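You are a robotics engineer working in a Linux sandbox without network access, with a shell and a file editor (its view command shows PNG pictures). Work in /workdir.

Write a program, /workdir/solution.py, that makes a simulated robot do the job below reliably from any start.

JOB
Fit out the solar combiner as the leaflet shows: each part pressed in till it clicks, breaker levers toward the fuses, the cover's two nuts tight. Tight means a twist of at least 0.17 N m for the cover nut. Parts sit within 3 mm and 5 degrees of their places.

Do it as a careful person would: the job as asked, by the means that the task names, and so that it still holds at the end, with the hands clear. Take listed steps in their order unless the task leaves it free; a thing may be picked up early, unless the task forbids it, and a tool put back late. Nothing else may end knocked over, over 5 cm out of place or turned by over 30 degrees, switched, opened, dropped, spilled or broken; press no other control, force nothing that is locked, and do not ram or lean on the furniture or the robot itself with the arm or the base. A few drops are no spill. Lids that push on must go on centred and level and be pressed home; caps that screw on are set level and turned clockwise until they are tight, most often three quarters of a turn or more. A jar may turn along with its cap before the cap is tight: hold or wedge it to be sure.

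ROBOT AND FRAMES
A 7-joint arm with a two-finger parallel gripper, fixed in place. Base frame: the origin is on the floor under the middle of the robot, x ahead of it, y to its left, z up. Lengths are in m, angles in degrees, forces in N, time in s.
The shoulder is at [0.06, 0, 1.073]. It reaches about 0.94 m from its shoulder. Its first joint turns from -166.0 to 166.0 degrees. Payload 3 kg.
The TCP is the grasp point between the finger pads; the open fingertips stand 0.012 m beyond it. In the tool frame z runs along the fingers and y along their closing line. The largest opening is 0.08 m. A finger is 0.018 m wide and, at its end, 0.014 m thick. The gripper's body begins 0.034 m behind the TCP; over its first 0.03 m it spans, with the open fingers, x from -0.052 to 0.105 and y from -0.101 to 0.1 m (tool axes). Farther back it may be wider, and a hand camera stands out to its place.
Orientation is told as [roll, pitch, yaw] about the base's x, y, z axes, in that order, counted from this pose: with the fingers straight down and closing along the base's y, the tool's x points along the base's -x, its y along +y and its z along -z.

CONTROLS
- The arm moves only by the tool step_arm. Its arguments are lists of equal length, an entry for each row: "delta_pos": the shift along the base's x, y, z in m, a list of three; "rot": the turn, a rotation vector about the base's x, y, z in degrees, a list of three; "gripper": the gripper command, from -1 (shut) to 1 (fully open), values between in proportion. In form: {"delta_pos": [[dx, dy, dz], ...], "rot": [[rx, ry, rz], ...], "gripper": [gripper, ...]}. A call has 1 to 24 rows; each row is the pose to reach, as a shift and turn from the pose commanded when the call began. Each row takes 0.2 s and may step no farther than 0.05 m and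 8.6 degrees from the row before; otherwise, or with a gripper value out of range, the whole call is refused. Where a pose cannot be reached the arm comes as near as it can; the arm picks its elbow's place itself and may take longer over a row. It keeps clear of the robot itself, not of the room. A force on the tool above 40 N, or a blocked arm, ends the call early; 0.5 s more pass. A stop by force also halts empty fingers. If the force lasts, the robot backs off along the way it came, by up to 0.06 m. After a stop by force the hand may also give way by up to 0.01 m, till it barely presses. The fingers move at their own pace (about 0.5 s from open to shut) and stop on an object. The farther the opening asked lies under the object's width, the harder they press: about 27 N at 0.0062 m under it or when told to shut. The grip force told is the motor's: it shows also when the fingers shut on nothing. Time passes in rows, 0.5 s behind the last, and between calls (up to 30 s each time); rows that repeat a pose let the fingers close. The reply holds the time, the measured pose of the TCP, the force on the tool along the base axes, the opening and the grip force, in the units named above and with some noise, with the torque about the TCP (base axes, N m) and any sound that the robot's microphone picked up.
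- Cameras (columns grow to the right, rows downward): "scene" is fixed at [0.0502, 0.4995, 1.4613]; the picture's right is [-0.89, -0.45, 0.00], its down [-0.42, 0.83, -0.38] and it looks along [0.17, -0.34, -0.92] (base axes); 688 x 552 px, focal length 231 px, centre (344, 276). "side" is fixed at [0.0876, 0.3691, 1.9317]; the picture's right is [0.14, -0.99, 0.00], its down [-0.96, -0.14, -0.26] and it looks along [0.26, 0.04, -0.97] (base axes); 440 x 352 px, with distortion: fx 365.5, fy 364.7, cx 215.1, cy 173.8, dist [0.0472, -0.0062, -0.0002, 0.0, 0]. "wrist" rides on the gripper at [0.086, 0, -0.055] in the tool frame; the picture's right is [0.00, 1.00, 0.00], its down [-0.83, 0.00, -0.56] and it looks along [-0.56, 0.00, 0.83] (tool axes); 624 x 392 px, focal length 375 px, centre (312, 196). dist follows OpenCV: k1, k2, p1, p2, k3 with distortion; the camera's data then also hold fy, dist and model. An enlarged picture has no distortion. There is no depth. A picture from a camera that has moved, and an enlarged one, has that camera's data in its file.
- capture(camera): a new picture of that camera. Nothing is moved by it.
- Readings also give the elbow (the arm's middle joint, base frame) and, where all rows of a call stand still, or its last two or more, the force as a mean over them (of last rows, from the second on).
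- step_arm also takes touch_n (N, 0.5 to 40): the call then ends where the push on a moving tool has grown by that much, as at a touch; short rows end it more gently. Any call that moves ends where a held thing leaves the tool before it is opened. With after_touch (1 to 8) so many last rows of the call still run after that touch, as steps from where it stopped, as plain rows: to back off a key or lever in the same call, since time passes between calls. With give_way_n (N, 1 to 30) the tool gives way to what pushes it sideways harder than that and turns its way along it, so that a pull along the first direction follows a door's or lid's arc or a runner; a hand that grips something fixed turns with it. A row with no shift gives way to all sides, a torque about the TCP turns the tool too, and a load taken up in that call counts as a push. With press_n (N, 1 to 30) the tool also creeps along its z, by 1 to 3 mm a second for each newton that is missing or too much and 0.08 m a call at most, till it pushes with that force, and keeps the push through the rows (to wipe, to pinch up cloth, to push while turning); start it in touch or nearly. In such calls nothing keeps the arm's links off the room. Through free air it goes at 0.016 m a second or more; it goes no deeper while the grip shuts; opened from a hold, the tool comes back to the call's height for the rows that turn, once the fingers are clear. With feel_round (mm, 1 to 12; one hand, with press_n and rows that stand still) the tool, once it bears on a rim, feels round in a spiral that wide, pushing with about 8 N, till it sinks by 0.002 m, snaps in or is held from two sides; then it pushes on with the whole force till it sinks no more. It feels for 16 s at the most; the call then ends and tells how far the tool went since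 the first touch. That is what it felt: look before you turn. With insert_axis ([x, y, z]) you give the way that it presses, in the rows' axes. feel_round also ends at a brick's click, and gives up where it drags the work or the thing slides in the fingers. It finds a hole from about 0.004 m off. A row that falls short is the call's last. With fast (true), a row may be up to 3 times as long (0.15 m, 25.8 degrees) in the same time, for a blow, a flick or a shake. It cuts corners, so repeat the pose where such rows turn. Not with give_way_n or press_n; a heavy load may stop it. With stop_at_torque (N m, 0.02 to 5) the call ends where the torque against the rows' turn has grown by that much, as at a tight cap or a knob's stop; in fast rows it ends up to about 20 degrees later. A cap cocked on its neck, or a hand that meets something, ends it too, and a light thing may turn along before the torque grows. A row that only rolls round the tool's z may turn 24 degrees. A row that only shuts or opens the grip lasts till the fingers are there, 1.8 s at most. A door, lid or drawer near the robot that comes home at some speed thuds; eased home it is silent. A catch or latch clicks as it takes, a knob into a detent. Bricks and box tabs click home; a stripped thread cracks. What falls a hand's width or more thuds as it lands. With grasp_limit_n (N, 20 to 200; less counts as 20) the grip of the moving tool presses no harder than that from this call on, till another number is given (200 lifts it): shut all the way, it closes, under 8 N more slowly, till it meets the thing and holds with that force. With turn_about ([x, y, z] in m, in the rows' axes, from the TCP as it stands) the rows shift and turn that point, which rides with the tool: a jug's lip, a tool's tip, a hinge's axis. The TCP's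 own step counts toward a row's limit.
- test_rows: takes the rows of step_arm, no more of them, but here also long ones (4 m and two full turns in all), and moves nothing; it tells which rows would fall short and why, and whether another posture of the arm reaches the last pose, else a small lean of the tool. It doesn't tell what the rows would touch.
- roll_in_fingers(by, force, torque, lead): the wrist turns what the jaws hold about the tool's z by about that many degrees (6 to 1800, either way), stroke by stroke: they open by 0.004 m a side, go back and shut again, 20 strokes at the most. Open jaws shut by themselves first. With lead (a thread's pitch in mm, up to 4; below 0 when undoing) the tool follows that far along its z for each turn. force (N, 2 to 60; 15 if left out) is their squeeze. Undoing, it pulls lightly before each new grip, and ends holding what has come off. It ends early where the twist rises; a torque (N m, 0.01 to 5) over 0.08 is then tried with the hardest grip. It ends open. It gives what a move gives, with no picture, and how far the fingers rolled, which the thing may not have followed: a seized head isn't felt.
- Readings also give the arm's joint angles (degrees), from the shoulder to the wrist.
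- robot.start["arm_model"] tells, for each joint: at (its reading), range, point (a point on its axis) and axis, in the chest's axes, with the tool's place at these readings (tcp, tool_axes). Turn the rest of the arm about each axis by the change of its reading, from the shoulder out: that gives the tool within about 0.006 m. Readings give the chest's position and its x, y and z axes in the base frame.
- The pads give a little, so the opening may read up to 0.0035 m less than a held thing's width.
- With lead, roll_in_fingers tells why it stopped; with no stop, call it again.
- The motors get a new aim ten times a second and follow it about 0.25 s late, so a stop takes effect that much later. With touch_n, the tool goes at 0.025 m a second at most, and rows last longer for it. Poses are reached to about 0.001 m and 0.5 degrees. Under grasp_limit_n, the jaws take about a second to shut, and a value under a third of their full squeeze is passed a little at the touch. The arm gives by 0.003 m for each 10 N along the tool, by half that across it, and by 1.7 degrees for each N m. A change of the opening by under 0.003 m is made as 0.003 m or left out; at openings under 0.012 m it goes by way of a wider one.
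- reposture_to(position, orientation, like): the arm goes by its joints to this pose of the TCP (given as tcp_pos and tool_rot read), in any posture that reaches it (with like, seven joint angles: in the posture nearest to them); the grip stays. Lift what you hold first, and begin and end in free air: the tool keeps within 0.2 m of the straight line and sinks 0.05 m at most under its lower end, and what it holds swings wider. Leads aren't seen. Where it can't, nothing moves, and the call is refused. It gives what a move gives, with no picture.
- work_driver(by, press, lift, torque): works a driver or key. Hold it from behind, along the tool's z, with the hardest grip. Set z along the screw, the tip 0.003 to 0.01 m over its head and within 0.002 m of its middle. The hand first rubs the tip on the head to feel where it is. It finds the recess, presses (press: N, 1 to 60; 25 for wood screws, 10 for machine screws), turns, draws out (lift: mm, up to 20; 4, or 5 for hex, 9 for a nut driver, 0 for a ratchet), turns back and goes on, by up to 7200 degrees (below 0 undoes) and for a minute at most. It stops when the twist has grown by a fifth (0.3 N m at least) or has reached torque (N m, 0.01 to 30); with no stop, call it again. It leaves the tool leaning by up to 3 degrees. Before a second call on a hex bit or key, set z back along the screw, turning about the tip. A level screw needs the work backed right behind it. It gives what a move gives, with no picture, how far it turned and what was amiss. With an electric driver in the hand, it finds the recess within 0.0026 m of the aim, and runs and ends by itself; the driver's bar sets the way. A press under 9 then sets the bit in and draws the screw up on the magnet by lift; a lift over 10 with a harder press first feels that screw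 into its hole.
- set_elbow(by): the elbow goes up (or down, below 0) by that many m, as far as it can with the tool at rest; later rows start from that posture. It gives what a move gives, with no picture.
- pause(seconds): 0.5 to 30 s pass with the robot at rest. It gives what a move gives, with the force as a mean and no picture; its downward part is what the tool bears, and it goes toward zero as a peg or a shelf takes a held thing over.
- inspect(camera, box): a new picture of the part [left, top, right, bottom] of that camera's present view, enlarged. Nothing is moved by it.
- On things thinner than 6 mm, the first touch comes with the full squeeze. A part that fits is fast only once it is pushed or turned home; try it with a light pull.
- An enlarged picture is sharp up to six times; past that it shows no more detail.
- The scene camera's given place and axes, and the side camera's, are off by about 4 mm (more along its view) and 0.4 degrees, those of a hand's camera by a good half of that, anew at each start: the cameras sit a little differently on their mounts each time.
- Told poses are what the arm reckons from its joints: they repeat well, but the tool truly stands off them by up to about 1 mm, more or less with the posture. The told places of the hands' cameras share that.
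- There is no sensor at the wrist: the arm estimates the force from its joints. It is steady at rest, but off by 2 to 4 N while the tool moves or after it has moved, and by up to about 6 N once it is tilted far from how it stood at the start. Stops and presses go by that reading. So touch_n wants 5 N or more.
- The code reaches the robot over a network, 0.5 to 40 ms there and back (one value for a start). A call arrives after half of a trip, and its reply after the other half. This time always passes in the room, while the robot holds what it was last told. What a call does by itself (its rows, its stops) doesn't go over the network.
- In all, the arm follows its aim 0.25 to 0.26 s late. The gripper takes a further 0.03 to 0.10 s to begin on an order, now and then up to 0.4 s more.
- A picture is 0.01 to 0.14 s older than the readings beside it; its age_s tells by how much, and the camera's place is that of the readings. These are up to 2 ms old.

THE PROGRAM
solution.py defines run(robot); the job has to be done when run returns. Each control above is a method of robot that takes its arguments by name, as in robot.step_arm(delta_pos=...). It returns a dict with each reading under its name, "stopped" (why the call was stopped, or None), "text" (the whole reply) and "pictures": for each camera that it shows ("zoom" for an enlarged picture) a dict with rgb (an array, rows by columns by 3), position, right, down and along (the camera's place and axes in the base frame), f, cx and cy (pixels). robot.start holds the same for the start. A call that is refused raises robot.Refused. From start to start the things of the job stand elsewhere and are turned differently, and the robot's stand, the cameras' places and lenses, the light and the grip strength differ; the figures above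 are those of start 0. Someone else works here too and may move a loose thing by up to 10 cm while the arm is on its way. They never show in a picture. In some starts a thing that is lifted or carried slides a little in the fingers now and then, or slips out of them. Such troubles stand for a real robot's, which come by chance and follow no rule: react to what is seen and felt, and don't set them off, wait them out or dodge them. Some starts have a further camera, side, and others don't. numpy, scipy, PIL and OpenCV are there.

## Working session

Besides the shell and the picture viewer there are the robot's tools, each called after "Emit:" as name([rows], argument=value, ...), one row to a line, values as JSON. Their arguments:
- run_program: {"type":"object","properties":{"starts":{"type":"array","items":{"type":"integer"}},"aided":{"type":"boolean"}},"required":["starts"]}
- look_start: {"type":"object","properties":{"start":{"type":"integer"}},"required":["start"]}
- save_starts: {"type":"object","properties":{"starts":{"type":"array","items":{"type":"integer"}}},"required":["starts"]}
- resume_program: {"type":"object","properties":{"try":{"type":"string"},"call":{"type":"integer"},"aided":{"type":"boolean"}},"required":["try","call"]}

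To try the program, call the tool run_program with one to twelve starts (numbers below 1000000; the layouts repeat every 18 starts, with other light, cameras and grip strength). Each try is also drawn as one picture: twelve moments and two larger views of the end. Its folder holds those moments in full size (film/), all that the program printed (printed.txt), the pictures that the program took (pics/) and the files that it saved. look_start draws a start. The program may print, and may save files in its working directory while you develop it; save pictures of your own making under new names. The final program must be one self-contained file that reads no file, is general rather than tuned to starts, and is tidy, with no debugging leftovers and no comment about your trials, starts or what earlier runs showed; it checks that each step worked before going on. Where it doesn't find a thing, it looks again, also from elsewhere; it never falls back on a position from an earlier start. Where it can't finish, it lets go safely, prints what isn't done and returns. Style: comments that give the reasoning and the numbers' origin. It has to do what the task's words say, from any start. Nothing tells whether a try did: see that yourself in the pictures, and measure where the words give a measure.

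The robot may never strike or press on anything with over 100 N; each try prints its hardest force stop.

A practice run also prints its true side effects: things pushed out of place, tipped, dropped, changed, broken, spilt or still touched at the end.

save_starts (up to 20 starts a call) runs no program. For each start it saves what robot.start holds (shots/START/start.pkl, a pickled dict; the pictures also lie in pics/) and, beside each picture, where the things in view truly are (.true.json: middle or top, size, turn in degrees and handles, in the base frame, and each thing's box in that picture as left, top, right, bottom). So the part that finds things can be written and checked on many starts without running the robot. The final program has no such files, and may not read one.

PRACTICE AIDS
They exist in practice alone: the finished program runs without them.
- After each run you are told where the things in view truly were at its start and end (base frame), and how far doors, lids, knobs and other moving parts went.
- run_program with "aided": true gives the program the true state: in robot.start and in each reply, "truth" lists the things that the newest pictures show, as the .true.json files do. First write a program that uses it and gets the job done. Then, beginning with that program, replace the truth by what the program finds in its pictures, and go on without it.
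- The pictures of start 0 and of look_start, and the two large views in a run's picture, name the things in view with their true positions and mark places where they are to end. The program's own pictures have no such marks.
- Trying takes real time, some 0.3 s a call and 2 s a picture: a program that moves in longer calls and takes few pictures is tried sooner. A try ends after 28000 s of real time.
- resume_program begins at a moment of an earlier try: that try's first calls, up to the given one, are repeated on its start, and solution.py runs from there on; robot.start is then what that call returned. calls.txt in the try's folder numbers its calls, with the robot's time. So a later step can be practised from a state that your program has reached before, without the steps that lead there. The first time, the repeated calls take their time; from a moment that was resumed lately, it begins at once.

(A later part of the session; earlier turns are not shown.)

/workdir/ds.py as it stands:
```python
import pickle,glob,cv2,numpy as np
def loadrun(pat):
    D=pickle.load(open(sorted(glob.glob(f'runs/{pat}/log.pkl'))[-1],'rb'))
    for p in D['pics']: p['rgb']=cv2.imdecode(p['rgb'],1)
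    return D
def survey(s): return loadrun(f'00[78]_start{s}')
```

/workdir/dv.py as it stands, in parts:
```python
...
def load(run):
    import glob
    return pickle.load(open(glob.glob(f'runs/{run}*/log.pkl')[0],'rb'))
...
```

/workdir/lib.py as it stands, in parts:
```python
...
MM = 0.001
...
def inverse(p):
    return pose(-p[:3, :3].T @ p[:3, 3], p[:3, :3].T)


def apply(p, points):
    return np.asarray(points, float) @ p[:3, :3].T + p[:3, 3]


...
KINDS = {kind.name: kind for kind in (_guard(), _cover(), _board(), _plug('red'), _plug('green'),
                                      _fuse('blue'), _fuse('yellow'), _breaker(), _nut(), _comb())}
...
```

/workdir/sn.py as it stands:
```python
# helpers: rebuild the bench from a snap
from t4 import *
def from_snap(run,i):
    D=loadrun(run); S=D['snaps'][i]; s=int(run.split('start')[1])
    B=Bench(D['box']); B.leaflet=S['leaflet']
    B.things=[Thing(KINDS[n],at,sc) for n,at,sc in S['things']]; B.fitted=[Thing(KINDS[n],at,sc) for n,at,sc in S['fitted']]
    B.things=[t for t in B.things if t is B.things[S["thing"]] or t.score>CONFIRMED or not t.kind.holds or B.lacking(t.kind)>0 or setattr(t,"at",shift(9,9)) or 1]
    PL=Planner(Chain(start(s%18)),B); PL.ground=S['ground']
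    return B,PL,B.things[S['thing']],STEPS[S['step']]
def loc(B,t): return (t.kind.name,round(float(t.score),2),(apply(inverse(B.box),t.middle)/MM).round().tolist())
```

View /workdir/runs/024_start38/film.png

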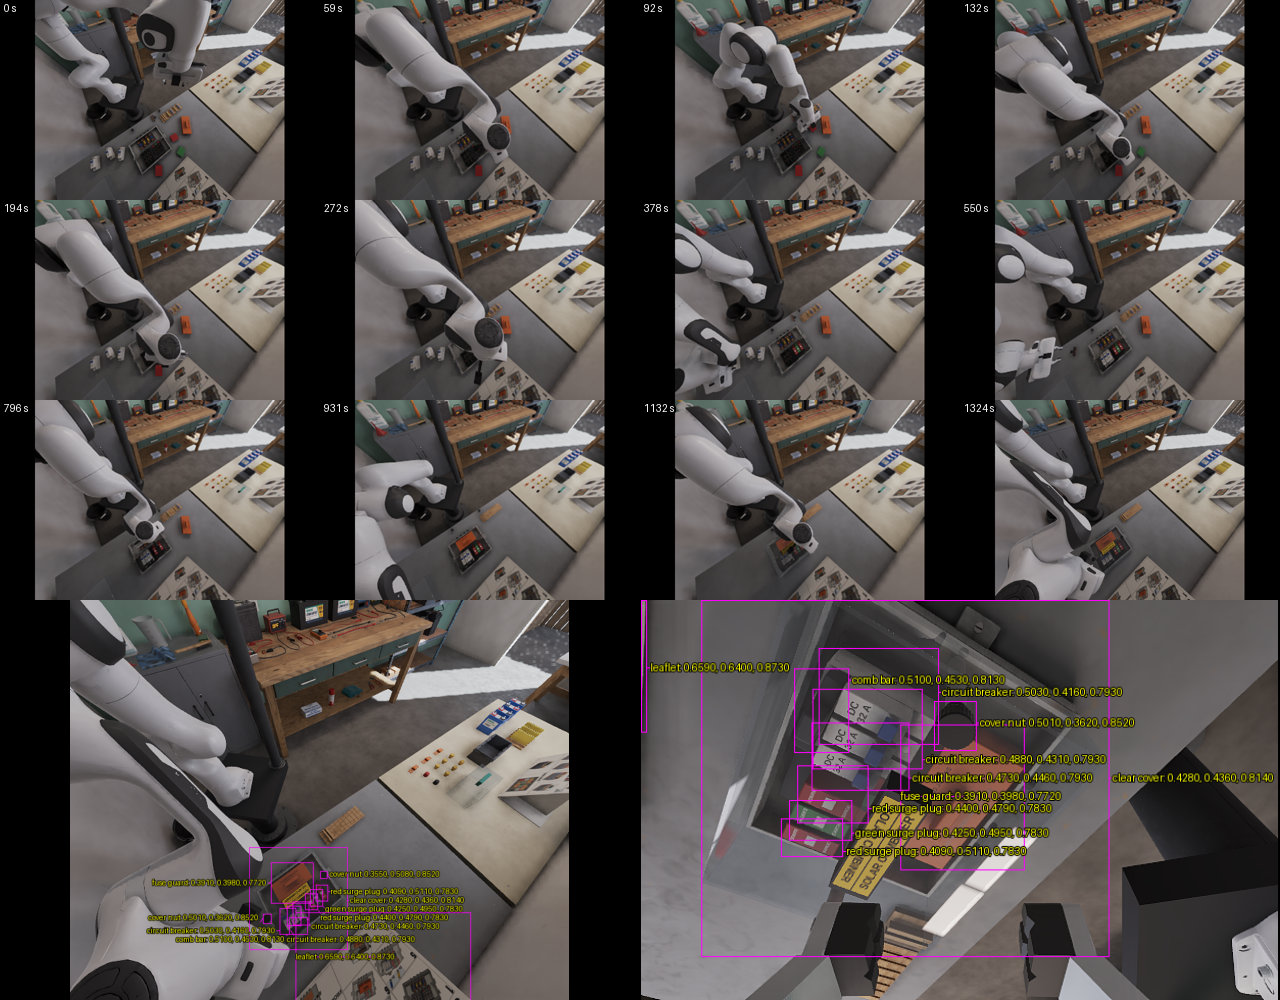

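```bash
cd /workdir && grep -n -B7 -A3 "passed its limit" runs/024_start39/trace.txt runs/024_start43/trace.txt | cut -d: -f2- | sed 's/runs.024_start...trace.txt-//' | cut -c1-260; echo; grep -n -B12 -A2 "press_n': 10" runs/024_start38/trace.txt | cut -c1-330
```

```text
82-[64] capture pic 21
83-## grip 0.98 0.98  [-0.7, 0.9, -0.0][0.0, -0.2, 0.8] true-est [0.4, -0.1, 0.5] z 0.774 tilt 90
84-[65] t150.9  (4, [-16.4, 24.5, -4.4])  z0.7736 F[-0.7, -1.6, 0.3] M[0.34, -0.05, -0.07] w0.0534 g30.7  || p[0.1922, 0.4519, 0.7736] r[0.2, 0.8, 160.2] j[68, 24, 4, 141, -9, 16, -79]
85-[66] capture pic 22
86-## grip 0.96 0.96  [-0.7, 0.9, -0.0][0.0, -0.2, 0.5] true-est [0.8, 0.5, 0.5] z 0.77 tilt 90
87-[67] t152.0  (2, [0.3, -0.4, -12.6])  z0.7607 F[-0.4, -1.7, 0.9] M[0.27, -0.02, -0.1] w0.0534 g31.4  || p[0.192, 0.4518, 0.7607] r[0.2, 0.8, 160.2] j[69, 26, 4, 140, -10, 14, -79]
 6} z0.7526 F[-0.4, -1.7, 2.6] M[0.19, -0.04, 0.15] w0.0534 g31.6 ["stopped in row 7: the force on the tool changed by as much as was asked; the commanded pose now lies on the row's line, as far along as the tool got"] || p[0.1925, 0.451, 0.7526] r[0.3, 0.3, 1
89:[69] t154.6  (1, [0.0, 0.0, 0.0])  z0.7528 F[-0.5, -2.4, 1.4] M[0.35, 0.02, -0.06] w0.0594 g0.0 ['stops so far: 1, the hardest at 40 N', 'stopped in row 1: the force on the tool passed its limit at 40 N (the readings are from after the stop); the commanded 
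 1, the hardest at 40 N'] || p[0.1921, 0.4499, 0.7527] r[0.3, 0.3, 160.2] j[68, 27, 4, 140, -10, 13, -79]
 1, the hardest at 40 N'] || p[0.1919, 0.4494, 0.8124] r[0.3, 0.3, 160.2] j[65, 17, 8, 143, -7, 21, -81]
92-## move red plug -20 70 45 False from [-190.0, -160.0, 9.0]
--
255-[179] capture pic 52
256-## grip 0.92 0.92  [-0.3, -0.0, 0.4][0.3, -0.0, -0.0] true-est [0.6, -0.4, 0.6] z 0.811 tilt 0
257-## box 0.97 [-0.3, 0.6, 0.2][-0.0, 0.0, -0.1]
258-[180] t292.4  (1, [0.4, 0.2, -2.0])  z0.8315 F[0.6, -1.3, 0.0] M[0.19, 0.19, -0.01] w0.045 g39.9  || p[0.4181, 0.4321, 0.8315] r[0.2, -0.2, 134.7] j[57, 25, -6, 125, 5, 31, -88]
259-[181] t293.1  (1, [-0.4, -0.2, 0.5])  z0.8324 F[1.0, -1.3, 0.1] M[0.26, 0.29, -0.02] w0.045 g40.1  || p[0.4173, 0.4316, 0.8324] r[0.4, 0.2, 135.2] j[57, 24, -6, 125, 5, 32, -88]
260-[182] t293.9  (1, [0.4, 0.3, -0.4])  z0.8315 F[0.4, -1.4, -0.1] M[0.27, 0.18, 0.04] w0.045 g40.1  || p[0.4182, 0.432, 0.8315] r[0.3, 0.0, 134.7] j[57, 25, -6, 124, 5, 31, -88]
261-[183] t294.6  (1, [-0.5, -0.1, 0.5])  z0.8324 F[0.0, -1.2, -0.5] M[0.28, 0.11, 0.04] w0.045 g39.8  || p[0.4171, 0.4317, 0.8324] r[0.3, 0.0, 134.7] j[57, 24, -6, 125, 5, 31, -88]
262:[184] t297.3  (14, [0.6, 0.2, -27.4]) {'touch_n': 26} z0.8157 F[0.8, -1.3, -1.3] M[0.22, 0.0, 0.19] w0.045 g40.5 ['heard: snap', 'stops so far: 1, the hardest at 40 N', 'stopped in row 11: the force on the tool passed its limit at 40 N (the readings are fr
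263-## down [-0.3, -0.2, -1.3][0.2, -0.0, 0.4] True
 1, the hardest at 40 N'] || p[0.4171, 0.4319, 0.8169] r[0.1, 0.0, 135.3] j[56, 26, -6, 125, 5, 29, -88]
 1, the hardest at 40 N'] || p[0.4168, 0.4311, 0.8762] r[0.1, 0.0, 135.3] j[56, 19, -6, 125, 3, 36, -87]

537-## box 0.0 [0.0, 0.0, 0.0][0.0, 0.0, 0.0]
538-[382] t731.5  (3, [0.7, 0.3, -22.0])  z0.8477 F[-0.4, 4.2, -1.4] M[-0.2, 0.2, 0.45] w0.0192 g32.0  || p[0.518, 0.4591, 0.8477] r[0.3, -41.2, -135.3] j[37, 79, 33, 25, -29, 120, -174]
539-[383] t732.2  (1, [-0.0, 0.9, 0.0])  z0.8475 F[-0.6, 3.4, -0.9] M[-0.15, 0.16, 0.42] w0.0192 g32.4  || p[0.5178, 0.4601, 0.8475] r[0.3, -41.1, -135.3] j[37, 79, 33, 26, -29, 120, -173]
540-[384] capture pic 108
541-## grip 0.84 0.84  [0.4, -0.4, 0.5][-2.1, -0.2, 0.0] true-est [-0.2, 0.3, 0.4] z 0.827 tilt 1
542-## box 0.0 [0.0, 0.0, 0.0][0.0, 0.0, 0.0]
543-[385] t733.0  (1, [0.4, 0.2, -1.7])  z0.8475 F[0.2, 2.3, -0.6] M[-0.1, 0.18, 0.27] w0.0192 g31.7  || p[0.5166, 0.4605, 0.8475] r[0.3, -41.2, -135.3] j[38, 80, 30, 23, -26, 121, -174]
544-[386] t734.8  (1, [0.0, 0.0, 0.0])  z0.8475 F[1.5, 4.8, -2.9] M[-0.24, 0.06, 0.49] w0.0192 g32.1  || p[0.5163, 0.4587, 0.8475] r[0.1, -41.6, -134.9] j[43, 74, 7, 32, -6, 116, -178]
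545-[387] t735.5  (1, [0.0, 0.0, 0.0])  z0.8475 F[0.7, 5.1, -1.9] M[-0.24, 0.05, 0.45] w0.0192 g32.4  || p[0.5161, 0.4588, 0.8475] r[0.1, -41.6, -134.9] j[43, 74, 7, 32, -6, 116, -178]
546-[388] t736.2  (1, [0.0, 0.0, 0.0])  z0.848 F[3.6, 7.6, -3.0] M[-0.14, 0.04, 0.48] w0.0192 g32.1  || p[0.5161, 0.4587, 0.848] r[0.2, -41.8, -134.8] j[44, 75, 4, 29, -3, 118, -179]
547-[389] t737.9  (6, [0.0, 0.0, -7.5]) {'touch_n': 8} z0.8437 F[2.6, 10.1, 0.9] M[-0.15, -0.03, 0.57] w0.0192 g31.6 ['out of reach, approached as far as the arm can: row 6 (row 6: the arm is stretched; short by 0.003 m and 0.0 degrees)'] || p[0.515, 0.4582, 0.8437] r[0.3, -42.0, -135.3] j[45, 74, 1, 31, -1, 117, -179]
548-## down [0.8, 3.7, 10.9][-0.1, -0.0, -0.0] False
549:[390] t747.9  (5, [0.0, 0.0, 0.0]) {'press_n': 10, 'feel_round': 2.5, 'insert_axis': [0, 0, -1]} z0.8378 F[3.4, 6.1, 1.5] M[-0.07, -0.06, 0.4] w0.0192 g31.5 ['out of reach, approached as far as the arm can: row 4, 5 (row 4: the arm is stretched; short by 0.0 m and 0.0 degrees)', 'the tool went since the first touch: [-0.0002
550-## FELT [1.4, 3.2, 5.0][-0.2, 0.1, -0.1] False
551-[391] t749.2  (1, [0.0, 0.0, 0.0])  z0.8378 F[-1.3, 2.8, 0.5] M[-0.24, 0.18, 0.32] w0.0251 g0.1  || p[0.5148, 0.459, 0.8378] r[0.5, -41.8, -135.5] j[45, 76, 1, 29, -1, 117, -179]
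```

```bash
cd /workdir && cat src/b_kin.py; grep -h -E "TROUBLE|NOPLAN|ROOM|UNWIND|LAYDOWN|HUNT" runs/024_start4[2-7]/trace.txt | cut -c1-150
```

```text
# ---------------------------------------------------------------- kinematics

STRAIGHT_ELBOW = 27.0  # the fourth joint's reading


class Chain:
    """The arm's joints as robot.start tells them; used to plan what can be reached."""

    def __init__(self, start):
        model = start['arm_model']
        chest = pose(start['chest position'], np.array(start['chest axes']).T)
        self.zero = np.array(model['at'], float)
        self.low, self.high = np.array(model['range'], float).T
        self.points = apply(chest, model['point'])
        self.axes = np.array(model['axis']) @ chest[:3, :3].T
        self.axes /= np.linalg.norm(self.axes, axis=1)[:, None]
        self.tool = chest @ pose(model['tcp'], Rotation.from_matrix(np.array(model['tool_axes']).T).as_matrix())
        self.shoulder = self.points[0]
        self.skew = np.array([np.cross(np.eye(3), a) for a in self.axes])

    def forward(self, joints):
        """The tool's pose, and a point on and the axis of each joint."""
        angle = np.radians(joints - self.zero)[:, None, None]
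        turns = np.eye(3) + np.sin(angle) * self.skew + (1 - np.cos(angle)) * (self.skew @ self.skew)
        axes, position = np.eye(3), np.zeros(3)
        points, lines = np.empty((7, 3)), np.empty((7, 3))
        for k in range(7):
            points[k], lines[k] = axes @ self.points[k] + position, axes @ self.axes[k]
            axes = axes @ turns[k]
            position = points[k] - axes @ self.points[k]
        return pose(position, axes) @ self.tool, points, lines

    def bearing(self, p):
        return heading(p[:3, 3] - self.shoulder)

    def too_far(self, goal):
        """The stretched arm spans 0.72 m; its last joint lies 0.088 m beyond that and 0.21 m behind the TCP."""
        return np.linalg.norm(goal[:3, 3] - 0.21 * goal[:3, 2] - self.shoulder) > 0.81

    def solve(self, goal, spare=6.0, wrist=55.0):
        """Joint angles for a pose, elbow up and `spare` degrees inside each limit, or None."""
        bearing = self.bearing(goal)
        roll = wrap(bearing - tool_yaw(goal) + 45) - 45  # the last joint's range is centred on -45
        joints = np.array([bearing, 25, 0, 100, 0, wrist, roll], float)
        low, high = self.low + spare, self.high - spare
        low[3] = STRAIGHT_ELBOW + 9
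        low[2], high[2] = -20.0, 20.0  # the elbow is to stay up
        for _ in range(0 if self.too_far(goal) else 16):
            now, points, lines = self.forward(joints)
            miss = np.r_[goal[:3, 3] - now[:3, 3], 0.3 * np.radians(turn_between(now, goal))]
            if np.linalg.norm(miss) < 3e-4:
                return joints
            jacobian = np.r_[np.cross(lines, now[:3, 3] - points).T, 0.3 * lines.T]
            jacobian[:, 2] *= 0.3  # swing the elbow sideways only where that is needed
            damping = min(2e-4, 1e-6 + miss @ miss)  # eased near the goal, or a straight wrist would take long
            step = jacobian.T @ np.linalg.solve(jacobian @ jacobian.T + damping * np.eye(6), miss)
            step[2] *= 0.3
            step = np.degrees(step)
            joints = np.clip(joints + step * min(1.0, 25 / np.abs(step).max()), low, high)
        return self.solve(goal, spare, -15.0) if wrist > 0 and joints[5] < 10 else None  # try the wrist bent back

    def arc(self, start, goal):
        """Poses along a swing round the shoulder, turning the hand the way that keeps its last joint in range."""
        def polar(p):
            out = p[:3, 3] - self.shoulder
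            bearing, yaw = heading(out), tool_yaw(p)
            tilt = Rotation.from_matrix((turn('z', -yaw) @ p @ FINGERS_DOWN)[:3, :3]).as_rotvec()
            return np.r_[np.hypot(*out[:2]), bearing, p[2, 3], wrap(yaw - bearing - 45) + 45, tilt]

        a, b = polar(start), polar(goal)
        distance, angle = apart(start, goal)
        for count in itertools.count(max(1, int(distance / 0.04), int(max(angle, abs(b[1] + b[3] - a[1] - a[3])) / 7))):
            poses = []
            for k in range(count + 1):
                radius, bearing, z, yaw, *tilt = a + (b - a) * k / count
                poses.append(shift(*self.shoulder[:2], z) @ turn('z', bearing) @ shift(radius)
                             @ turn('z', yaw) @ twist(np.r_[0, 0, 0, tilt]) @ FINGERS_DOWN)
            if (np.max([apart(p, q) for p, q in zip(poses, poses[1:])], axis=0) < (0.04, 7.0)).all():
                return poses[1:]
## TROUBLE the part slipped out of the fingers
## TROUBLE the part slipped out of the fingers
## TROUBLE the part slipped out of the fingers
## TROUBLE the fingers missed the comb bar
## TROUBLE the part slipped out of the fingers
## TROUBLE the part slipped out of the fingers
## TROUBLE the part slipped out of the fingers
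## TROUBLE the part slipped out of the fingers
## HUNT comb bar (np.float64(0.55), '[-191.8, 136.6, -0.6][-52.0, 58.0, -59.5]', 'true-est [0.3, 0.4, 0.4] z 0.746 tilt 90')
## TROUBLE the comb bar lies on something
## TROUBLE the part slipped out of the fingers
## HUNT comb bar (0.29, '[-197.2, -54.5, -1.2][-13.5, -12.8, 92.7]', 'true-est [33.4, -75.9, -13.7] z 0.746 tilt 90')
## HUNT comb bar (0.32, '[-199.8, -60.7, 25.9][-31.6, 23.1, -83.0]', 'true-est [17.3, -72.1, -37.7] z 0.746 tilt 90')
```

```bash
cd /workdir && python3 - <<'EOF'
from sn import *
import glob
for r in sorted(glob.glob('runs/023_start*'))+sorted(glob.glob('runs/018_start*')):
    run=r.split('/')[1]
    try: D=pickle.load(open(r+'/log.pkl','rb'))
    except Exception as e: continue
    seen=[]
    for i,S in enumerate(D.get('snaps',[])):
        n,at,sc=S['things'][S['thing']]; L=inverse(D['box'])@at; m=(apply(L,KINDS[n].shape.middle)/MM).round()
        if any(n==a and np.linalg.norm(m-b)<10 and S['step']==c for a,b,c in seen): continue
        seen.append((n,m,S['step']))
        print(run,i,n,'step',S['step'],'fitted',len(S['fitted']),m.tolist(),'up',L[2,:3].round(2).tolist())
EOF
```

```text
023_start19 0 blue fuse step 10 fitted 10 [48.0, -31.0, 31.0] up [0.02, -0.4, 0.92]
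023_start19 2 clear cover step 12 fitted 10 [314.0, 97.0, 84.0] up [-0.0, 0.03, 1.0]
023_start22 0 breaker step 4 fitted 4 [90.0, 35.0, 40.0] up [-1.0, 0.01, 0.08]
023_start31 0 breaker step 3 fitted 3 [-102.0, 59.0, 57.0] up [0.04, 0.48, 0.88]
023_start31 1 breaker step 4 fitted 4 [-102.0, 59.0, 57.0] up [0.04, 0.48, 0.88]
023_start31 2 cover nut step 14 fitted 14 [42.0, -117.0, 11.0] up [-0.37, -0.93, -0.04]
023_start33 0 blue fuse step 7 fitted 7 [-87.0, -49.0, 16.0] up [-0.04, -0.21, 0.98]
023_start33 1 blue fuse step 10 fitted 10 [-88.0, -48.0, 16.0] up [-0.04, -0.21, 0.98]
023_start33 5 clear cover step 12 fitted 10 [384.0, 95.0, 84.0] up [-0.02, 0.03, 1.0]
023_start34 0 breaker step 4 fitted 4 [165.0, 84.0, 10.0] up [-1.0, 0.0, -0.02]
023_start34 1 breaker step 5 fitted 5 [166.0, 86.0, 9.0] up [-1.0, 0.01, 0.0]
023_start34 3 cover nut step 14 fitted 14 [62.0, -9.0, 111.0] up [0.0, -1.0, -0.02]
018_start12 0 blue fuse step 7 fitted 7 [-298.0, -98.0, 7.0] up [0.0, -0.0, 1.0]
018_start16 0 breaker step 3 fitted 3 [187.0, -2.0, 9.0] up [-1.0, 0.01, 0.0]
018_start16 1 breaker step 4 fitted 4 [188.0, -1.0, 9.0] up [-1.0, 0.01, 0.0]
018_start16 2 breaker step 5 fitted 5 [188.0, -1.0, 9.0] up [-1.0, -0.0, -0.02]
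018_start16 3 clear cover step 12 fitted 5 [343.0, 71.0, 84.0] up [-0.0, -0.06, 1.0]
018_start16 6 breaker step 5 fitted 5 [190.0, 9.0, 8.0] up [-1.0, 0.01, 0.0]
018_start17 0 cover nut step 13 fitted 13 [-135.0, -77.0, 12.0] up [0.0, -0.01, 1.0]
018_start17 1 cover nut step 14 fitted 14 [-135.0, -77.0, 12.0] up [0.0, -0.01, 1.0]
018_start3 0 cover nut step 14 fitted 14 [-18.0, 117.0, 12.0] up [-0.02, 0.0, 1.0]
```

```bash
cd /workdir && for a in "023_start22 0" "023_start31 0" "023_start31 2" "023_start33 0" "023_start34 0" "023_start34 3" "023_start19 0" "018_start16 0"; do echo "== $a"; python3 t32.py $a | cut -c1-260; done
```

```text
== 023_start22 0
[('breaker', 0.6, [90.0, 35.0, 40.0])]
0 -1 low low low low low low low low low low low low
0 1 low low low low low low low low low low low low
1 -1 low low low low low low low low low low low low
1 1 low low low low low low low low low low low low
3 -1 box-23 brea-14 brea-14 brea-9 brea-6 brea-5 brea-5 brea-4 brea-4 brea-3 brea-2 box-2
3 1 brea-4 brea-4 brea-5 brea-5 brea-6 brea-9 brea-14 brea-14 box-23 box-29 self self
4 -1 low low low low low low low low low low low low
4 1 low low low low low low low low low low low low
5 -1 low low low low brea-3 low low low low low low low
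5 1 low low low low brea-3 low low low low low low low
== 023_start31 0
[('fuse guard', 0.79, [-190.0, 149.0, 25.0]), ('cover nut', 0.65, [-73.0, 191.0, 12.0]), ('breaker', 0.8, [-102.0, 59.0, 57.0]), ('yellow fuse', 0.56, [-287.0, -77.0, 15.0])]
0 -1 low low low low low low low low low low low low
0 1 low low low low low low low low low plug-9 low low
1 -1 low low low low low low low low low low low low
1 1 low low low low low low low low low low low low
2 -1 box-5 plug1 plug1 plug1 plug1 plug0 plug1 plug1 plug1 self self self
2 1 plug1 plug1 plug1 plug0 plug1 plug1 box0 box-5 box-6 box-15 box-18 box-23
== 023_start31 2
[('cover nut', 0.47, [42.0, -117.0, 11.0])]
0 -1 low low low low low low low low low low low low
0 1 low low low low low low low low low low low low
1 -1 low low low low low low low low low low low low
1 1 low low low low low low low low low low low low
5 -1 low low low low low low low low low low low low
5 1 low low low low low low low low low low low low
== 023_start33 0
[('cover nut', 0.69, [-21.0, 148.0, 12.0]), ('cover nut', 0.69, [-36.0, -150.0, 12.0]), ('yellow fuse', 0.63, [-309.0, -61.0, 14.0]), ('blue fuse', 0.69, [-87.0, -49.0, 16.0])]
0 -1 low low box-17 box-24 box-24 box-18 box-10 low low low low low
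0 1 low low box-10 box-18 box-24 box-24 box-17 low low low low low
1 -1 low low low low low box-28 box-23 box-16 box-9 box-2 box-4 low
1 1 box-9 box-16 box-23 box-28 low low low low low low low low
2 -1 low low low low low low low low low low low low
2 1 low low low low low low low low low low low low
3 -1 low low low plug-8 box-14 low low low low low low low
3 1 low low low low box-14 plug-8 low low low low low low
4 -1 low low low low low low low low low low low low
4 1 low low low low low low low low low low low low
5 -1 low low low low low low low low low low low low
5 1 low low low low low low low low low low low low
6 -1 low low low low low low low low low low low low
6 1 low low low low low low low low low low low low
7 -1 low low low low low low low low low low low low
7 1 low low low low low low low low low low low low
== 023_start34 0
[('breaker', 0.63, [207.0, -136.0, 37.0]), ('clear cover', 0.6, [341.0, 71.0, 84.0]), ('breaker', 0.62, [165.0, 84.0, 10.0])]
0 -1 low low low low low low low low low low low low
0 1 low low low low low low low low low low low low
1 -1 low low low low low low low low low low low low
1 1 low low low low low low low low low low low low
3 -1 low box-12 box-12 cove-7 cove-15 low low low low low low low
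3 1 low low low low cove-14 box-5 box-12 box-12 box-16 box-19 low low
4 -1 low low low low low low low low low low low low
4 1 low low low low low low low low low low low low
5 -1 low low low low low low low low low low low low
5 1 low low low low low low low low low low low low
== 023_start34 3
[('cover nut', 0.46, [-23.0, -218.0, 11.0]), ('cover nut', 0.54, [62.0, -9.0, 111.0])]
0 -1 low low low low low low low low low low low low
0 1 low low low low low low low low low low low low
1 -1 low low low low low low low low low low low low
1 1 low low low low low low low low low low low low
5 -1 low low low low low low low low low low low low
5 1 low low low low low low low low low low low low
== 023_start19 0
[('cover nut', 0.73, [97.0, -149.0, 12.0]), ('blue fuse', 0.82, [48.0, -31.0, 31.0])]
0 -1 low low low low low low low low low low low low
0 1 low low low low low low low low low low low low
1 -1 box-21 box-24 box-22 bar-14 low low box4 ik ik box3 box-7 box-17
1 1 ik ik box4 low low box-14 box-22 box-24 box-21 brea-26 brea-30 plug-29
2 -1 low low low low low low low low low low low low
2 1 low low low low low low low low low low low low
3 -1 brea-23 box-18 box-18 box-17 box-15 box-8 box-1 brea-0 brea-1 brea-1 box-8 box-17
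3 1 box-1 brea-0 box-1 box-8 box-15 box-17 box-18 brea-19 brea-23 brea-30 brea-33 plug-32
4 -1 low low low low brea-13 fuse3 low low low low low low
4 1 low low low fuse3 fuse3 low low low low low low low
5 -1 low low low low low low low low low low low low
5 1 low low low low low low low low low low low low
6 -1 low low low low low low low low low low low low
6 1 low low low low low low low low low low low low
7 -1 low low low low low low low low low low low low
7 1 low low low low low low low low low low low low
== 018_start16 0
[('clear cover', 0.8, [342.0, 71.0, 84.0]), ('breaker', 0.67, [350.0, -85.0, 36.0]), ('breaker', 0.59, [187.0, -2.0, 9.0]), ('breaker', 0.58, [208.0, -135.0, 36.0])]
0 -1 low low cove-48 cove-33 cove-18 cove-11 cove-4 box-4 low low low low
0 1 low box-21 box-21 box-21 cove-18 cove-28 cove-37 low low low low low
1 -1 low cove-49 cove-47 cove-33 cove-23 cove-16 cove-9 cove-2 box-25 low low low
1 1 low box-21 box-21 box-16 cove-23 cove-32 cove-37 cove-48 cove-56 cove-54 low low
3 -1 low cove-41 cove-36 cove-32 cove-29 cove-31 cove-34 cove-39 cove-45 cove-52 low low
3 1 low cove-39 cove-34 cove-31 cove-29 cove-32 cove-36 cove-41 cove-44 cove-37 low low
4 -1 low low low low cove-29 low low low low low low low
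4 1 low low low low cove-29 low low low low low low low
5 -1 low low low low cove-28 low low low low low low low
5 1 low low low low cove-28 low low low low low low low
```

```bash
cd /workdir && sed -n 1,200p runs/023_start34/trace.txt | grep "^##" | cut -c1-420 | grep -v "^## grip\|^## box [01]" | head -40; echo; sed -n 70,100p runs/023_start22/trace.txt | grep "^##\|pic" | cut -c1-200;  sed -n 475,560p runs/023_start22/trace.txt | grep "^##\|pic" | cut -c1-200 | tail -22
```

```text
## UNWIND [91.0, -9.0, -136.0, 136.0, -15.0, 26.0, -168.0]
## box [434.9, -357.6, 740.2][0.0, 0.0, -135.0] [2.4, 1.2, 3.0][-0.2, -0.3, -0.1] [('fuse guard', 0.74), ('clear cover', 0.65), ('fuse board', 0.75), ('red plug', 0.67), ('red plug', 0.61), ('green plug', 0.74), ('breaker', 0.63), ('breaker', 0.7), ('breaker', 0.67), ('blue fuse', 0.68), ('yellow fuse', 0.63), ('cover nut', 0.72), ('comb bar', 0.64), ('blue fuse', 0.75), ('yellow fuse', 0.66), ('cover nut', 0.66)]
## ===== 0 red plug 141
## examined red plug [(0.77, 'true-est [-0.5, -0.9, 0.2] z 0.749 tilt 90')]
## top 0.92 [0.29 0.3  0.97]
## move red plug 50 -40 45 False from [-319.0, -174.0, 9.0]
## hover (0.72, '[-0.4, -0.5, 0.1][0.1, -0.2, 0.0]', 'true-est [0.3, -1.2, -0.4] z 0.749 tilt 90')
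## two views 0.67 0.68 0.5
## move red plug 0 0 45 True from [-220.0, 20.0, 27.0]
## hover (0.85, '[-1.7, 0.7, -0.2][0.0, 0.2, 0.6]', 'true-est [-0.8, -0.4, 0.2] z 0.767 tilt 0')
## top 0.92 [0.27 0.28 0.97]
## DROP red plug [-67.0, 40.0, 90.0] pic 19
## TROUBLE the part slipped out of the fingers
## LOST at [-67.0, 40.0, 90.0]
## examined red plug [(0.77, 'true-est [-0.2, -0.5, -0.1] z 0.749 tilt 90')]
## top 0.1 [0.49 0.52 0.54]
## move red plug -1 0 45 False from [-66.0, -156.0, 9.0]
## hover (0.82, '[-0.4, -0.2, -0.4][-0.2, -0.9, -0.1]', 'true-est [-0.2, -0.2, 0.8] z 0.749 tilt 90')
## move red plug -20 70 45 False from [-220.0, 20.0, 9.0]
## hover (0.88, '[-0.1, -0.4, 0.2][-0.5, 0.1, 0.1]', 'true-est [0.5, -0.7, 0.1] z 0.749 tilt 90')
## top 0.8 [0.31 0.34 0.89]
## move red plug 0 0 45 True from [-220.0, 20.0, 27.0]
## hover (0.88, '[0.2, 0.4, -0.1][-0.1, -0.0, -0.3]', 'true-est [0.3, 0.0, 0.1] z 0.767 tilt 0')
## top 0.92 [0.26 0.28 0.97]
## DROP red plug [-140.0, 36.0, 57.0] pic 32
## TROUBLE the part slipped out of the fingers
## LOST at [-140.0, 36.0, 57.0]
## examined red plug [(0.61, 'true-est [-4.1, -1.1, 4.0] z 0.767 tilt 0')]
## examined red plug [(0.67, 'true-est [0.2, 0.2, 0.3] z 0.767 tilt 0')]
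## top 0.94 [0.29 0.29 0.98]
## move red plug 0 0 18 True from [-152.0, 33.0, 26.0]
## hover (np.float64(0.7), '[-0.5, -0.4, 0.0][-0.1, 0.1, 0.2]', 'true-est [0.6, -0.1, 0.4] z 0.767 tilt 0')
## top 0.91 [0.38 0.43 0.97]
## down [0.3, -0.6, -1.2][-0.1, 0.2, 0.3] True
## left true-est [-0.6, -0.0, -0.5] z 0.783 tilt 0
## ===== 1 green plug 417
## examined green plug [(0.73, 'true-est [1.1, -0.7, 0.0] z 0.749 tilt 90')]
## top 0.05 [0.59 0.6  0.61]
## move green plug 0 0 45 False from [-400.0, 124.0, 9.0]
## hover (0.82, '[0.2, 0.1, -0.7][-0.1, 0.1, 0.3]', 'true-est [0.5, -0.6, 0.3] z 0.749 tilt 90')

[56] capture pic 18
## grip 0.82 0.82  [0.4, 0.2, 0.5][0.1, -2.0, 0.0] true-est [0.7, 0.7, -0.7] z 0.792 tilt 0
## DROP red plug [37.0, -12.0, 59.0] pic 19
## TROUBLE the part slipped out of the fingers
## LOST at [37.0, -12.0, 59.0]
[61] capture pic 19
[63] capture pic 20
[65] capture pic 21
## HUNT red plug (0.73, '[60.5, -32.5, 27.0][-139.8, -2.6, -110.8]', 'true-est [0.3, -0.0, -1.1] z 0.76 tilt 77')
[67] capture pic 22
## examined red plug [(0.73, 'true-est [0.3, -0.0, -1.1] z 0.76 tilt 77')]
[68] inspect pic 23
[70] capture pic 24
## examined red plug [(0.74, 'true-est [0.9, 0.3, -1.6] z 0.76 tilt 77')]
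[71] inspect pic 25
[73] capture pic 26
## examined red plug [(0.82, 'true-est [0.4, 0.2, -1.6] z 0.76 tilt 77')]
[74] inspect pic 27
[76] capture pic 28
[390] capture pic 134
## examined red plug [(0.57, 'true-est [0.4, 0.1, -0.1] z 0.76 tilt 77')]
[391] inspect pic 135
[393] capture pic 136
## examined red plug [(0.57, 'true-est [0.4, 0.1, -0.1] z 0.76 tilt 77')]
[394] inspect pic 137
[396] capture pic 138
[398] capture pic 139
[400] capture pic 140
## HUNT red plug (np.float64(0.66), '[107.9, -30.7, 15.8][109.9, 2.5, -140.5]', 'true-est [5.4, 0.3, -2.6] z 0.76 tilt 77')
[402] capture pic 141
## examined red plug [(0.81, 'true-est [0.9, 0.3, -2.6] z 0.76 tilt 77')]
[403] inspect pic 142
[405] capture pic 143
## examined red plug [(0.76, 'true-est [1.5, 1.0, -2.5] z 0.76 tilt 77')]
[406] inspect pic 144
[408] capture pic 145
## examined red plug [(0.8, 'true-est [0.6, 0.7, -2.2] z 0.76 tilt 77')]
[409] inspect pic 146
[411] capture pic 147
[413] capture pic 148
[415] capture pic 149
```

```bash
cd /workdir && grep -n -A32 "LOST at \[185" runs/024_start38/trace.txt | grep "##\|pic" | cut -c1-170; for f in runs/024_start4[2-7]/trace.txt; do grep -H -A45 "HUNT comb bar (0.29" $f | grep "##\|pic" | cut -c1-190 | head -30; done; cat t33.py t24.py t4.py | head -90
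```

```text
401:## LOST at [185.0, -124.0, 52.0]
405-[287] capture pic 79
408-[290] capture pic 80
410-[292] capture pic 81
411-## HUNT comb bar (np.float64(0.48), '[149.5, -116.4, 31.4][120.3, -109.3, 76.0]', 'true-est [14.4, 6.0, -11.4] z 0.746 tilt 90')
413-[294] capture pic 82
414-## examined comb bar [(0.6, 'true-est [0.5, 0.4, -0.0] z 0.746 tilt 90')]
415-## move comb bar 0 0 20 False from [176.0, -122.0, 6.0]
417-[296] capture pic 83
418-## hover (0.72, '[-0.5, 0.7, -0.2][0.8, 0.1, -0.1]', 'true-est [0.8, -0.0, 0.4] z 0.746 tilt 90')
419-## two views 0.66 0.67 0.6
423-[300] capture pic 84
424-## grip 0.95 0.95  [0.0, 0.8, -0.3][1.3, -0.0, 0.1] true-est [0.5, -0.4, 0.7] z 0.771 tilt 90
426-[302] capture pic 85
427-## grip 0.97 0.97  [-0.0, 1.1, -0.0][1.7, 0.1, -0.1] true-est [0.2, 0.7, 0.0] z 0.766 tilt 91
432-## move comb bar 50 -40 20 True from [230.0, -130.0, 6.0]
runs/024_start47/trace.txt:## HUNT comb bar (0.29, '[-197.2, -54.5, -1.2][-13.5, -12.8, 92.7]', 'true-est [33.4, -75.9, -13.7] z 0.746 tilt 90')
runs/024_start47/trace.txt-[332] capture pic 98
runs/024_start47/trace.txt-[334] capture pic 99
runs/024_start47/trace.txt-[336] capture pic 100
runs/024_start47/trace.txt-## HUNT comb bar (0.32, '[-199.8, -60.7, 25.9][-31.6, 23.1, -83.0]', 'true-est [17.3, -72.1, -37.7] z 0.746 tilt 90')
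runs/024_start47/trace.txt-[338] capture pic 101
runs/024_start47/trace.txt-## examined comb bar [(0.61, 'true-est [-0.6, -0.3, -0.1] z 0.746 tilt 90')]
runs/024_start47/trace.txt-## move comb bar 50 -40 20 True from [-169.0, -130.0, 6.0]
runs/024_start47/trace.txt-[341] capture pic 102
runs/024_start47/trace.txt-## hover (0.72, '[0.1, -0.1, -0.1][-0.3, 0.1, 0.1]', 'true-est [-0.6, -0.5, -0.1] z 0.746 tilt 90')
runs/024_start47/trace.txt-## two views 0.67 0.67 1.1
runs/024_start47/trace.txt-[345] capture pic 103
runs/024_start47/trace.txt-## grip 0.89 0.89  [-0.1, 0.1, -0.5][1.3, 0.1, 0.0] true-est [0.1, -0.9, 0.6] z 0.77 tilt 90
runs/024_start47/trace.txt-[347] capture pic 104
runs/024_start47/trace.txt-## grip 0.81 0.81  [0.4, 0.3, 0.2][0.5, 0.0, -0.1] true-est [0.8, 0.1, 0.1] z 0.848 tilt 1
runs/024_start47/trace.txt-## box 0.0 [0.0, 0.0, 0.0][0.0, 0.0, 0.0]
runs/024_start47/trace.txt-[352] capture pic 105
runs/024_start47/trace.txt-## grip 0.81 0.81  [0.4, -0.0, 0.0][-0.5, -0.2, -0.3] true-est [-0.0, 0.6, 0.2] z 0.827 tilt 0
runs/024_start47/trace.txt-## box 0.0 [0.0, 0.0, 0.0][0.0, 0.0, 0.0]
runs/024_start47/trace.txt-## down [0.3, 0.1, 6.1][0.0, 0.1, 0.1] False
from t24 import *
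from t32 import why
S=samples(); F={}
for f in sorted(glob.glob('found*.pkl'),key=lambda f:__import__('os').path.getmtime(f)): F.update(pickle.load(open(f,'rb')))
for i in map(int,sys.argv[1:]):
    s=S[i]; B,P=setup(s); K=KINDS[s['kind']]; th=Thing(K,F[i],.6); th.propped=True; B.things.append(th)
    PL=Planner(Chain(start(int(s['run'].split('start')[-1]))),B)
    print(i,K.name,(apply(inverse(B.box),th.middle)/MM).round(),(inverse(B.box)@th.at)[:3,1].round(2),len(B.fitted)); why(PL,th,range(-30,41,15))
from t4 import *
from fv import sheet,overlay
import glob,pickle
def samples(pre='016'):
    try: return pickle.load(open(f'samples{pre}.pkl','rb'))
    except FileNotFoundError: pass
    out=[]
    for r in sorted(glob.glob(f'runs/{pre}_start*')):
        D=loadrun(r[5:])
        for s in D.get('samples',[]):
            s=dict(s,run=r[9:],box=D['box'],mount=D['mount'],leaflet=D['leaflet'],pics=D['pics'][s['pic']:s['pic']+3])
            T=[t for p in s['pics'] for t in p['truth'] if NM.get(t['name'],t['name'])==s['kind']]
            known=[apply(at,KINDS[n].bulk.middle) for n,at,*_ in s['fitted']+s['things'] if n==s['kind']]
            T=[t for t in T if all(np.linalg.norm(k-t['centre'])>.006 for k in known)]
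            s['true']=min(T,key=lambda t:np.linalg.norm((t['centre']-s['at'][:3,3])[:2])) if T else None
            out.append(s)
    pickle.dump(out,open(f'samples{pre}.pkl','wb')); return out
def setup(s):
    B=Bench(s['box']); B.leaflet=s['leaflet']
    B.fitted=[Thing(KINDS[n],at,.8) for n,at in s['fitted']]; B.things=[Thing(KINDS[n],at,sc) for n,at,sc in s['things']]
    return B,[Picture(p,s['mount'],None,[(fingers(p['width']),toolof(p))]) for p in s['pics']]
if __name__=='__main__':
    S=samples(); ims=[]
    for i,s in enumerate(S):
        t=s['true']; B,P=setup(s); inv=inverse(s['box'])
        c=np.array(t['centre']) if t else s['at'][:3,3]
        print(i,s['run'],s['kind'],(apply(inv,s['at'][:3,3])/MM).round().astype(int),t and ((apply(inv,c)/MM).round().astype(int),t['tilt']))
        p=P[0]; q=p.project(c); h=max(.05,KINDS[s['kind']].bulk.radius*1.1)*p.scale(c)
        k=110/h; M=np.array([[k,0,110-k*q[0]],[0,k,110-k*q[1]]])
        im=cv2.warpAffine((255*(p.rgb[...,::-1].clip(0,255)/255)**.7).astype(np.uint8),M,(220,220)); cv2.putText(im,str(i),(3,16),0,.6,(0,255,255),2); ims.append(im)
    sheet(ims,7)
import sys,time,lib
from lib import *
from ds import *; from truth import *
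cal=pickle.load(open('cal.pkl','rb'))
NM={'blue string fuse':'blue fuse','yellow string fuse':'yellow fuse','circuit breaker':'breaker','red surge plug':'red plug','green surge plug':'green plug'}
def toolof(p): return pose(p['tcp_pos'],Rotation.from_euler('xyz',p['tool_rot'],degrees=True).as_matrix())@FINGERS_DOWN
def draw(P,things):
    im=P.rgb[...,::-1].clip(0,255).astype(np.uint8).copy()
    for sh,at in things:
        if sh.point is None or sh is BOX: pts=apply(at,sh.corners)
        else: pts=apply(at,sh.point[sh.edges(at,P.eye)])
        for x,y in P.project(pts).round().astype(int):
            if 0<=x<im.shape[1] and 0<=y<im.shape[0]: im[y,x]=(0,255,0)
    return im
def compare(B,T):
    out=[];used=set()
    if not any(t['name']=='fuse board' for t in T):
        F=[t for t in T if 'string' in t['name']]
        if len(F)==4: T=T+[dict(name='fuse board',centre=np.mean([t['centre'] for t in F],0)+turn('z',F[0]['yaw'])[:3,0]*.025)]
    for t in T:
        n=NM.get(t['name'],t['name'])
        if n not in KINDS: continue
        c=[(np.linalg.norm(apply(th.at,th.kind.bulk.middle)[:2]-t['centre'][:2]),i) for i,th in enumerate(B.things) if th.kind.name==n]
        if not c or min(c)[0]>0.01: out.append(f'MISS {n} {(apply(inverse(B.box),t["centre"])[:2]*1000).round()}'); continue
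        d,i=min(c); used.add(i); SC.setdefault(n,[]).append((B.things[i].score,d*1000))
    for i,th in enumerate(B.things):
        if i not in used and th.score>.42 and th.kind.name!='fuse board': out.append(f'EXTRA {th.kind.name} {th.score:.2f} {(apply(inverse(B.box),th.at[:3,3])[:2]*1000).round()}')
    return out
SC={};QC={}
if __name__=='__main__':
  for s in map(int,sys.argv[1:]) if len(sys.argv)>1 else range(18):
    D=survey(s); box,mount,g=cal[s]; t=time.time()
    P=[Picture(p,mount,g,[(fingers(p['width']),toolof(p))]) for p in D['pics']]
    box,mount=calibrate(box,P); P=P[3:]; print(round(heading(box[:,0]),2),end=' ')
    B=Bench(box); m,B.leaflet=spot_leaflet(P,box); t1=time.time()
    B.update(P)
    print(s,f'{t1-t:.1f} {time.time()-t1:.1f}s leaf {m:.2f}',compare(B,truth(s)),flush=True)
    cv2.imwrite(f'v/d{s}.png',np.hstack([draw(p,[(t.kind.shape,t.at) for t in B.things]+B.fixtures()) for p in P]))
  for n,v in SC.items(): print(n,len(v),np.percentile(np.array(v)[:,0],[0,10,50]).round(2),np.percentile(np.array(v)[:,1],[50,90,100]).round(1))
  for k,v in sorted(QC.items()) if 0 else ():
    v=np.array(v); o=np.argsort(v[:,:2].prod(1)*(1 if k[1] else -1))[:3]; print(k,len(v),np.median(v,0).round(2),v[o].round(2).tolist())
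```

```bash
cd /workdir && sed -n 1300,1452p runs/023_start34/trace.txt | grep "^##\|roll_in" | cut -c1-210 | head -60
```

```text
## examined cover nut [(0.72, 'true-est [-0.5, 2.0, 0.1] z 0.752 tilt 180')]
## move cover nut 0 0 22 True from [-238.0, 66.0, 12.0]
## hover (0.22, '[2.6, -0.8, -0.1][0.1, -0.2, -0.0]', 'true-est [0.8, -0.4, 0.3] z 0.752 tilt 180')
## two views 0.42 0.54 9.9
## TROUBLE the cover nut lies on something
## examined cover nut [(0.61, 'true-est [0.7, -2.0, 0.5] z 0.752 tilt 180')]
## move cover nut -29 45 22 False from [-239.0, 70.0, 11.0]
## hover (0.66, '[2.0, 1.7, -0.1][-0.3, 1.6, 0.0]', 'true-est [0.3, 0.9, 0.4] z 0.752 tilt 180')
## two views 0.57 0.57 0.2
## TROUBLE the fingers met something on the way to the cover nut
## examined cover nut [(0.56, 'true-est [-0.2, -0.6, 0.2] z 0.752 tilt 180')]
## move cover nut -30 45 22 False from [-239.0, 69.0, 12.0]
## hover (0.67, '[1.3, 0.2, 0.3][-1.0, 0.3, -0.0]', 'true-est [-0.8, 0.7, 0.6] z 0.752 tilt 180')
## two views 0.6 0.6 0.3
## grip 0.59 0.59  [-0.8, 0.3, 0.4][0.2, 4.7, -0.0] true-est [-1.0, 1.6, -0.2] z 0.776 tilt 180
## DROP cover nut [-243.0, 67.0, 53.0] pic 278
## TROUBLE the part slipped out of the fingers
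## LOST at [-243.0, 67.0, 53.0]
## HUNT cover nut (np.float64(0.3), '[-73.8, 73.0, 32.9][-45.0, -30.4, 122.7]', 'true-est [-21.8, -72.0, 70.3] z 0.852 tilt 0')
## HUNT cover nut (np.float64(0.39), '[-225.6, 87.5, 7.8][68.9, 31.4, -114.5]', 'true-est [-11.3, -7.6, -1.6] z 0.752 tilt 180')
## examined cover nut [(0.9, 'true-est [-0.5, 1.5, 0.1] z 0.752 tilt 180')]
## move cover nut 1 0 22 True from [-243.0, 70.0, 12.0]
## hover (0.61, '[1.6, 3.2, 0.0][-0.0, 0.4, -0.0]', 'true-est [3.0, 2.6, 0.0] z 0.752 tilt 180')
## two views 0.48 0.7 11.3
## TROUBLE the cover nut lies on something
## examined cover nut [(0.57, 'true-est [1.7, -1.1, 10.2] z 0.752 tilt 180')]
## move cover nut 0 1 22 True from [-245.0, 73.0, 2.0]
## hover (0.69, '[-0.6, 1.4, 0.0][7.4, 0.8, 0.2]', 'true-est [1.3, -0.9, 10.4] z 0.752 tilt 180')
## two views 0.6 0.63 4.2
## grip 0.39 0.39  [0.8, 1.2, 1.2][2.3, -0.7, 0.0] true-est [2.5, 0.8, 10.1] z 0.777 tilt 178
## grip 0.49 0.49  [1.6, 1.3, 1.1][3.3, -1.4, 0.0] true-est [1.0, 0.4, 10.7] z 0.899 tilt 172
## box 0.0 [0.0, 0.0, 0.0][0.0, 0.0, 0.0]
## grip 0.51 0.51  [0.6, 1.1, 1.0][2.0, -0.3, 0.0] true-est [-0.2, -0.1, 10.3] z 0.879 tilt 170
## box 0.0 [0.0, 0.0, 0.0][0.0, 0.0, 0.0]
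## down [0.4, -0.1, -2.8][-0.1, 0.3, -0.2] False
[983] t2298.7 roll_in_fingers  {'by': 800, 'force': 15, 'torque': 0.24, 'lead': 1.0} z0.8613 F[1.2, 0.0, 0.4] M[-0.01, 0.08, -0.05] w0.0 g24.3 ['fingers rolled: 270.0', 'strokes: 2', 'stopped: the grip shut on 
[986] t2305.6 roll_in_fingers  {'by': 800, 'force': 15, 'torque': 0.24, 'lead': 1.0} z0.8613 F[1.0, -1.3, 1.8] M[0.12, -0.09, -0.05] w0.0 g17.8 ['fingers rolled: 0.0', 'strokes: 0', 'stopped: the jaws are shut,
[989] t2310.7 roll_in_fingers  {'by': 800, 'force': 15, 'torque': 0.24, 'lead': 1.0} z0.8613 F[0.2, -1.9, 1.4] M[0.1, -0.11, 0.06] w0.0 g23.9 ['fingers rolled: 0.0', 'strokes: 0', 'stopped: the jaws are shut, a
[992] t2314.9 roll_in_fingers  {'by': 90, 'force': 60, 'torque': 0.32, 'lead': 1.0} z0.8613 F[-0.4, -1.9, 1.4] M[0.13, -0.06, 0.04] w0.0 g24.0 ['fingers rolled: 0.0', 'strokes: 0', 'stopped: the jaws are shut, 
[995] t2319.4 roll_in_fingers  {'by': 90, 'force': 60, 'torque': 0.24, 'lead': 1.0} z0.8613 F[-0.4, -2.0, 1.2] M[0.13, -0.06, 0.02] w0.0 g24.3 ['fingers rolled: 0.0', 'strokes: 0', 'stopped: the jaws are shut, 
[998] t2324.5 roll_in_fingers  {'by': 800, 'force': 15, 'torque': 0.24, 'lead': 1.0} z0.8613 F[-0.4, -1.9, 1.4] M[0.12, -0.07, 0.05] w0.0 g0.0 ['fingers rolled: 0.0', 'strokes: 0', 'stopped: the jaws are shut, 
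[1001] t2328.7 roll_in_fingers  {'by': 90, 'force': 60, 'torque': 0.32, 'lead': 1.0} z0.8613 F[-0.6, -2.0, 1.4] M[0.14, -0.08, 0.03] w0.0 g23.8 ['fingers rolled: 0.0', 'strokes: 0', 'stopped: the jaws are shut,
[1004] t2333.3 roll_in_fingers  {'by': 90, 'force': 60, 'torque': 0.24, 'lead': 1.0} z0.8613 F[-0.5, -2.0, 1.3] M[0.14, -0.09, 0.02] w0.0 g24.4 ['fingers rolled: 0.0', 'strokes: 0', 'stopped: the jaws are shut,
[1007] t2338.8 roll_in_fingers  {'by': 800, 'force': 15, 'torque': 0.24, 'lead': 1.0} z0.8613 F[-0.4, -2.0, 1.3] M[0.12, -0.07, 0.02] w0.0 g17.9 ['fingers rolled: 0.0', 'strokes: 0', 'stopped: the jaws are shut
[1010] t2343.2 roll_in_fingers  {'by': 90, 'force': 60, 'torque': 0.32, 'lead': 1.0} z0.8613 F[-0.5, -2.0, 1.4] M[0.16, -0.08, 0.05] w0.0 g24.3 ['fingers rolled: 0.0', 'strokes: 0', 'stopped: the jaws are shut,
[1013] t2347.5 roll_in_fingers  {'by': 90, 'force': 60, 'torque': 0.24, 'lead': 1.0} z0.8613 F[-0.6, -2.0, 1.2] M[0.13, -0.08, 0.01] w0.0 g24.7 ['fingers rolled: 0.0', 'strokes: 0', 'stopped: the jaws are shut,
[1016] t2352.6 roll_in_fingers  {'by': 800, 'force': 15, 'torque': 0.24, 'lead': 1.0} z0.8613 F[-0.4, -2.1, 1.4] M[0.13, -0.07, 0.04] w0.0 g24.4 ['fingers rolled: 0.0', 'strokes: 0', 'stopped: the jaws are shut
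[1019] t2356.8 roll_in_fingers  {'by': 90, 'force': 60, 'torque': 0.32, 'lead': 1.0} z0.8613 F[-0.6, -2.0, 1.2] M[0.11, -0.07, 0.02] w0.0 g23.6 ['fingers rolled: 0.0', 'strokes: 0', 'stopped: the jaws are shut,
[1022] t2361.3 roll_in_fingers  {'by': 90, 'force': 60, 'torque': 0.24, 'lead': 1.0} z0.8613 F[-0.6, -2.1, 1.4] M[0.15, -0.09, 0.05] w0.0 g24.0 ['fingers rolled: 0.0', 'strokes: 0', 'stopped: the jaws are shut,
## TROUBLE the nut does not get tight
```

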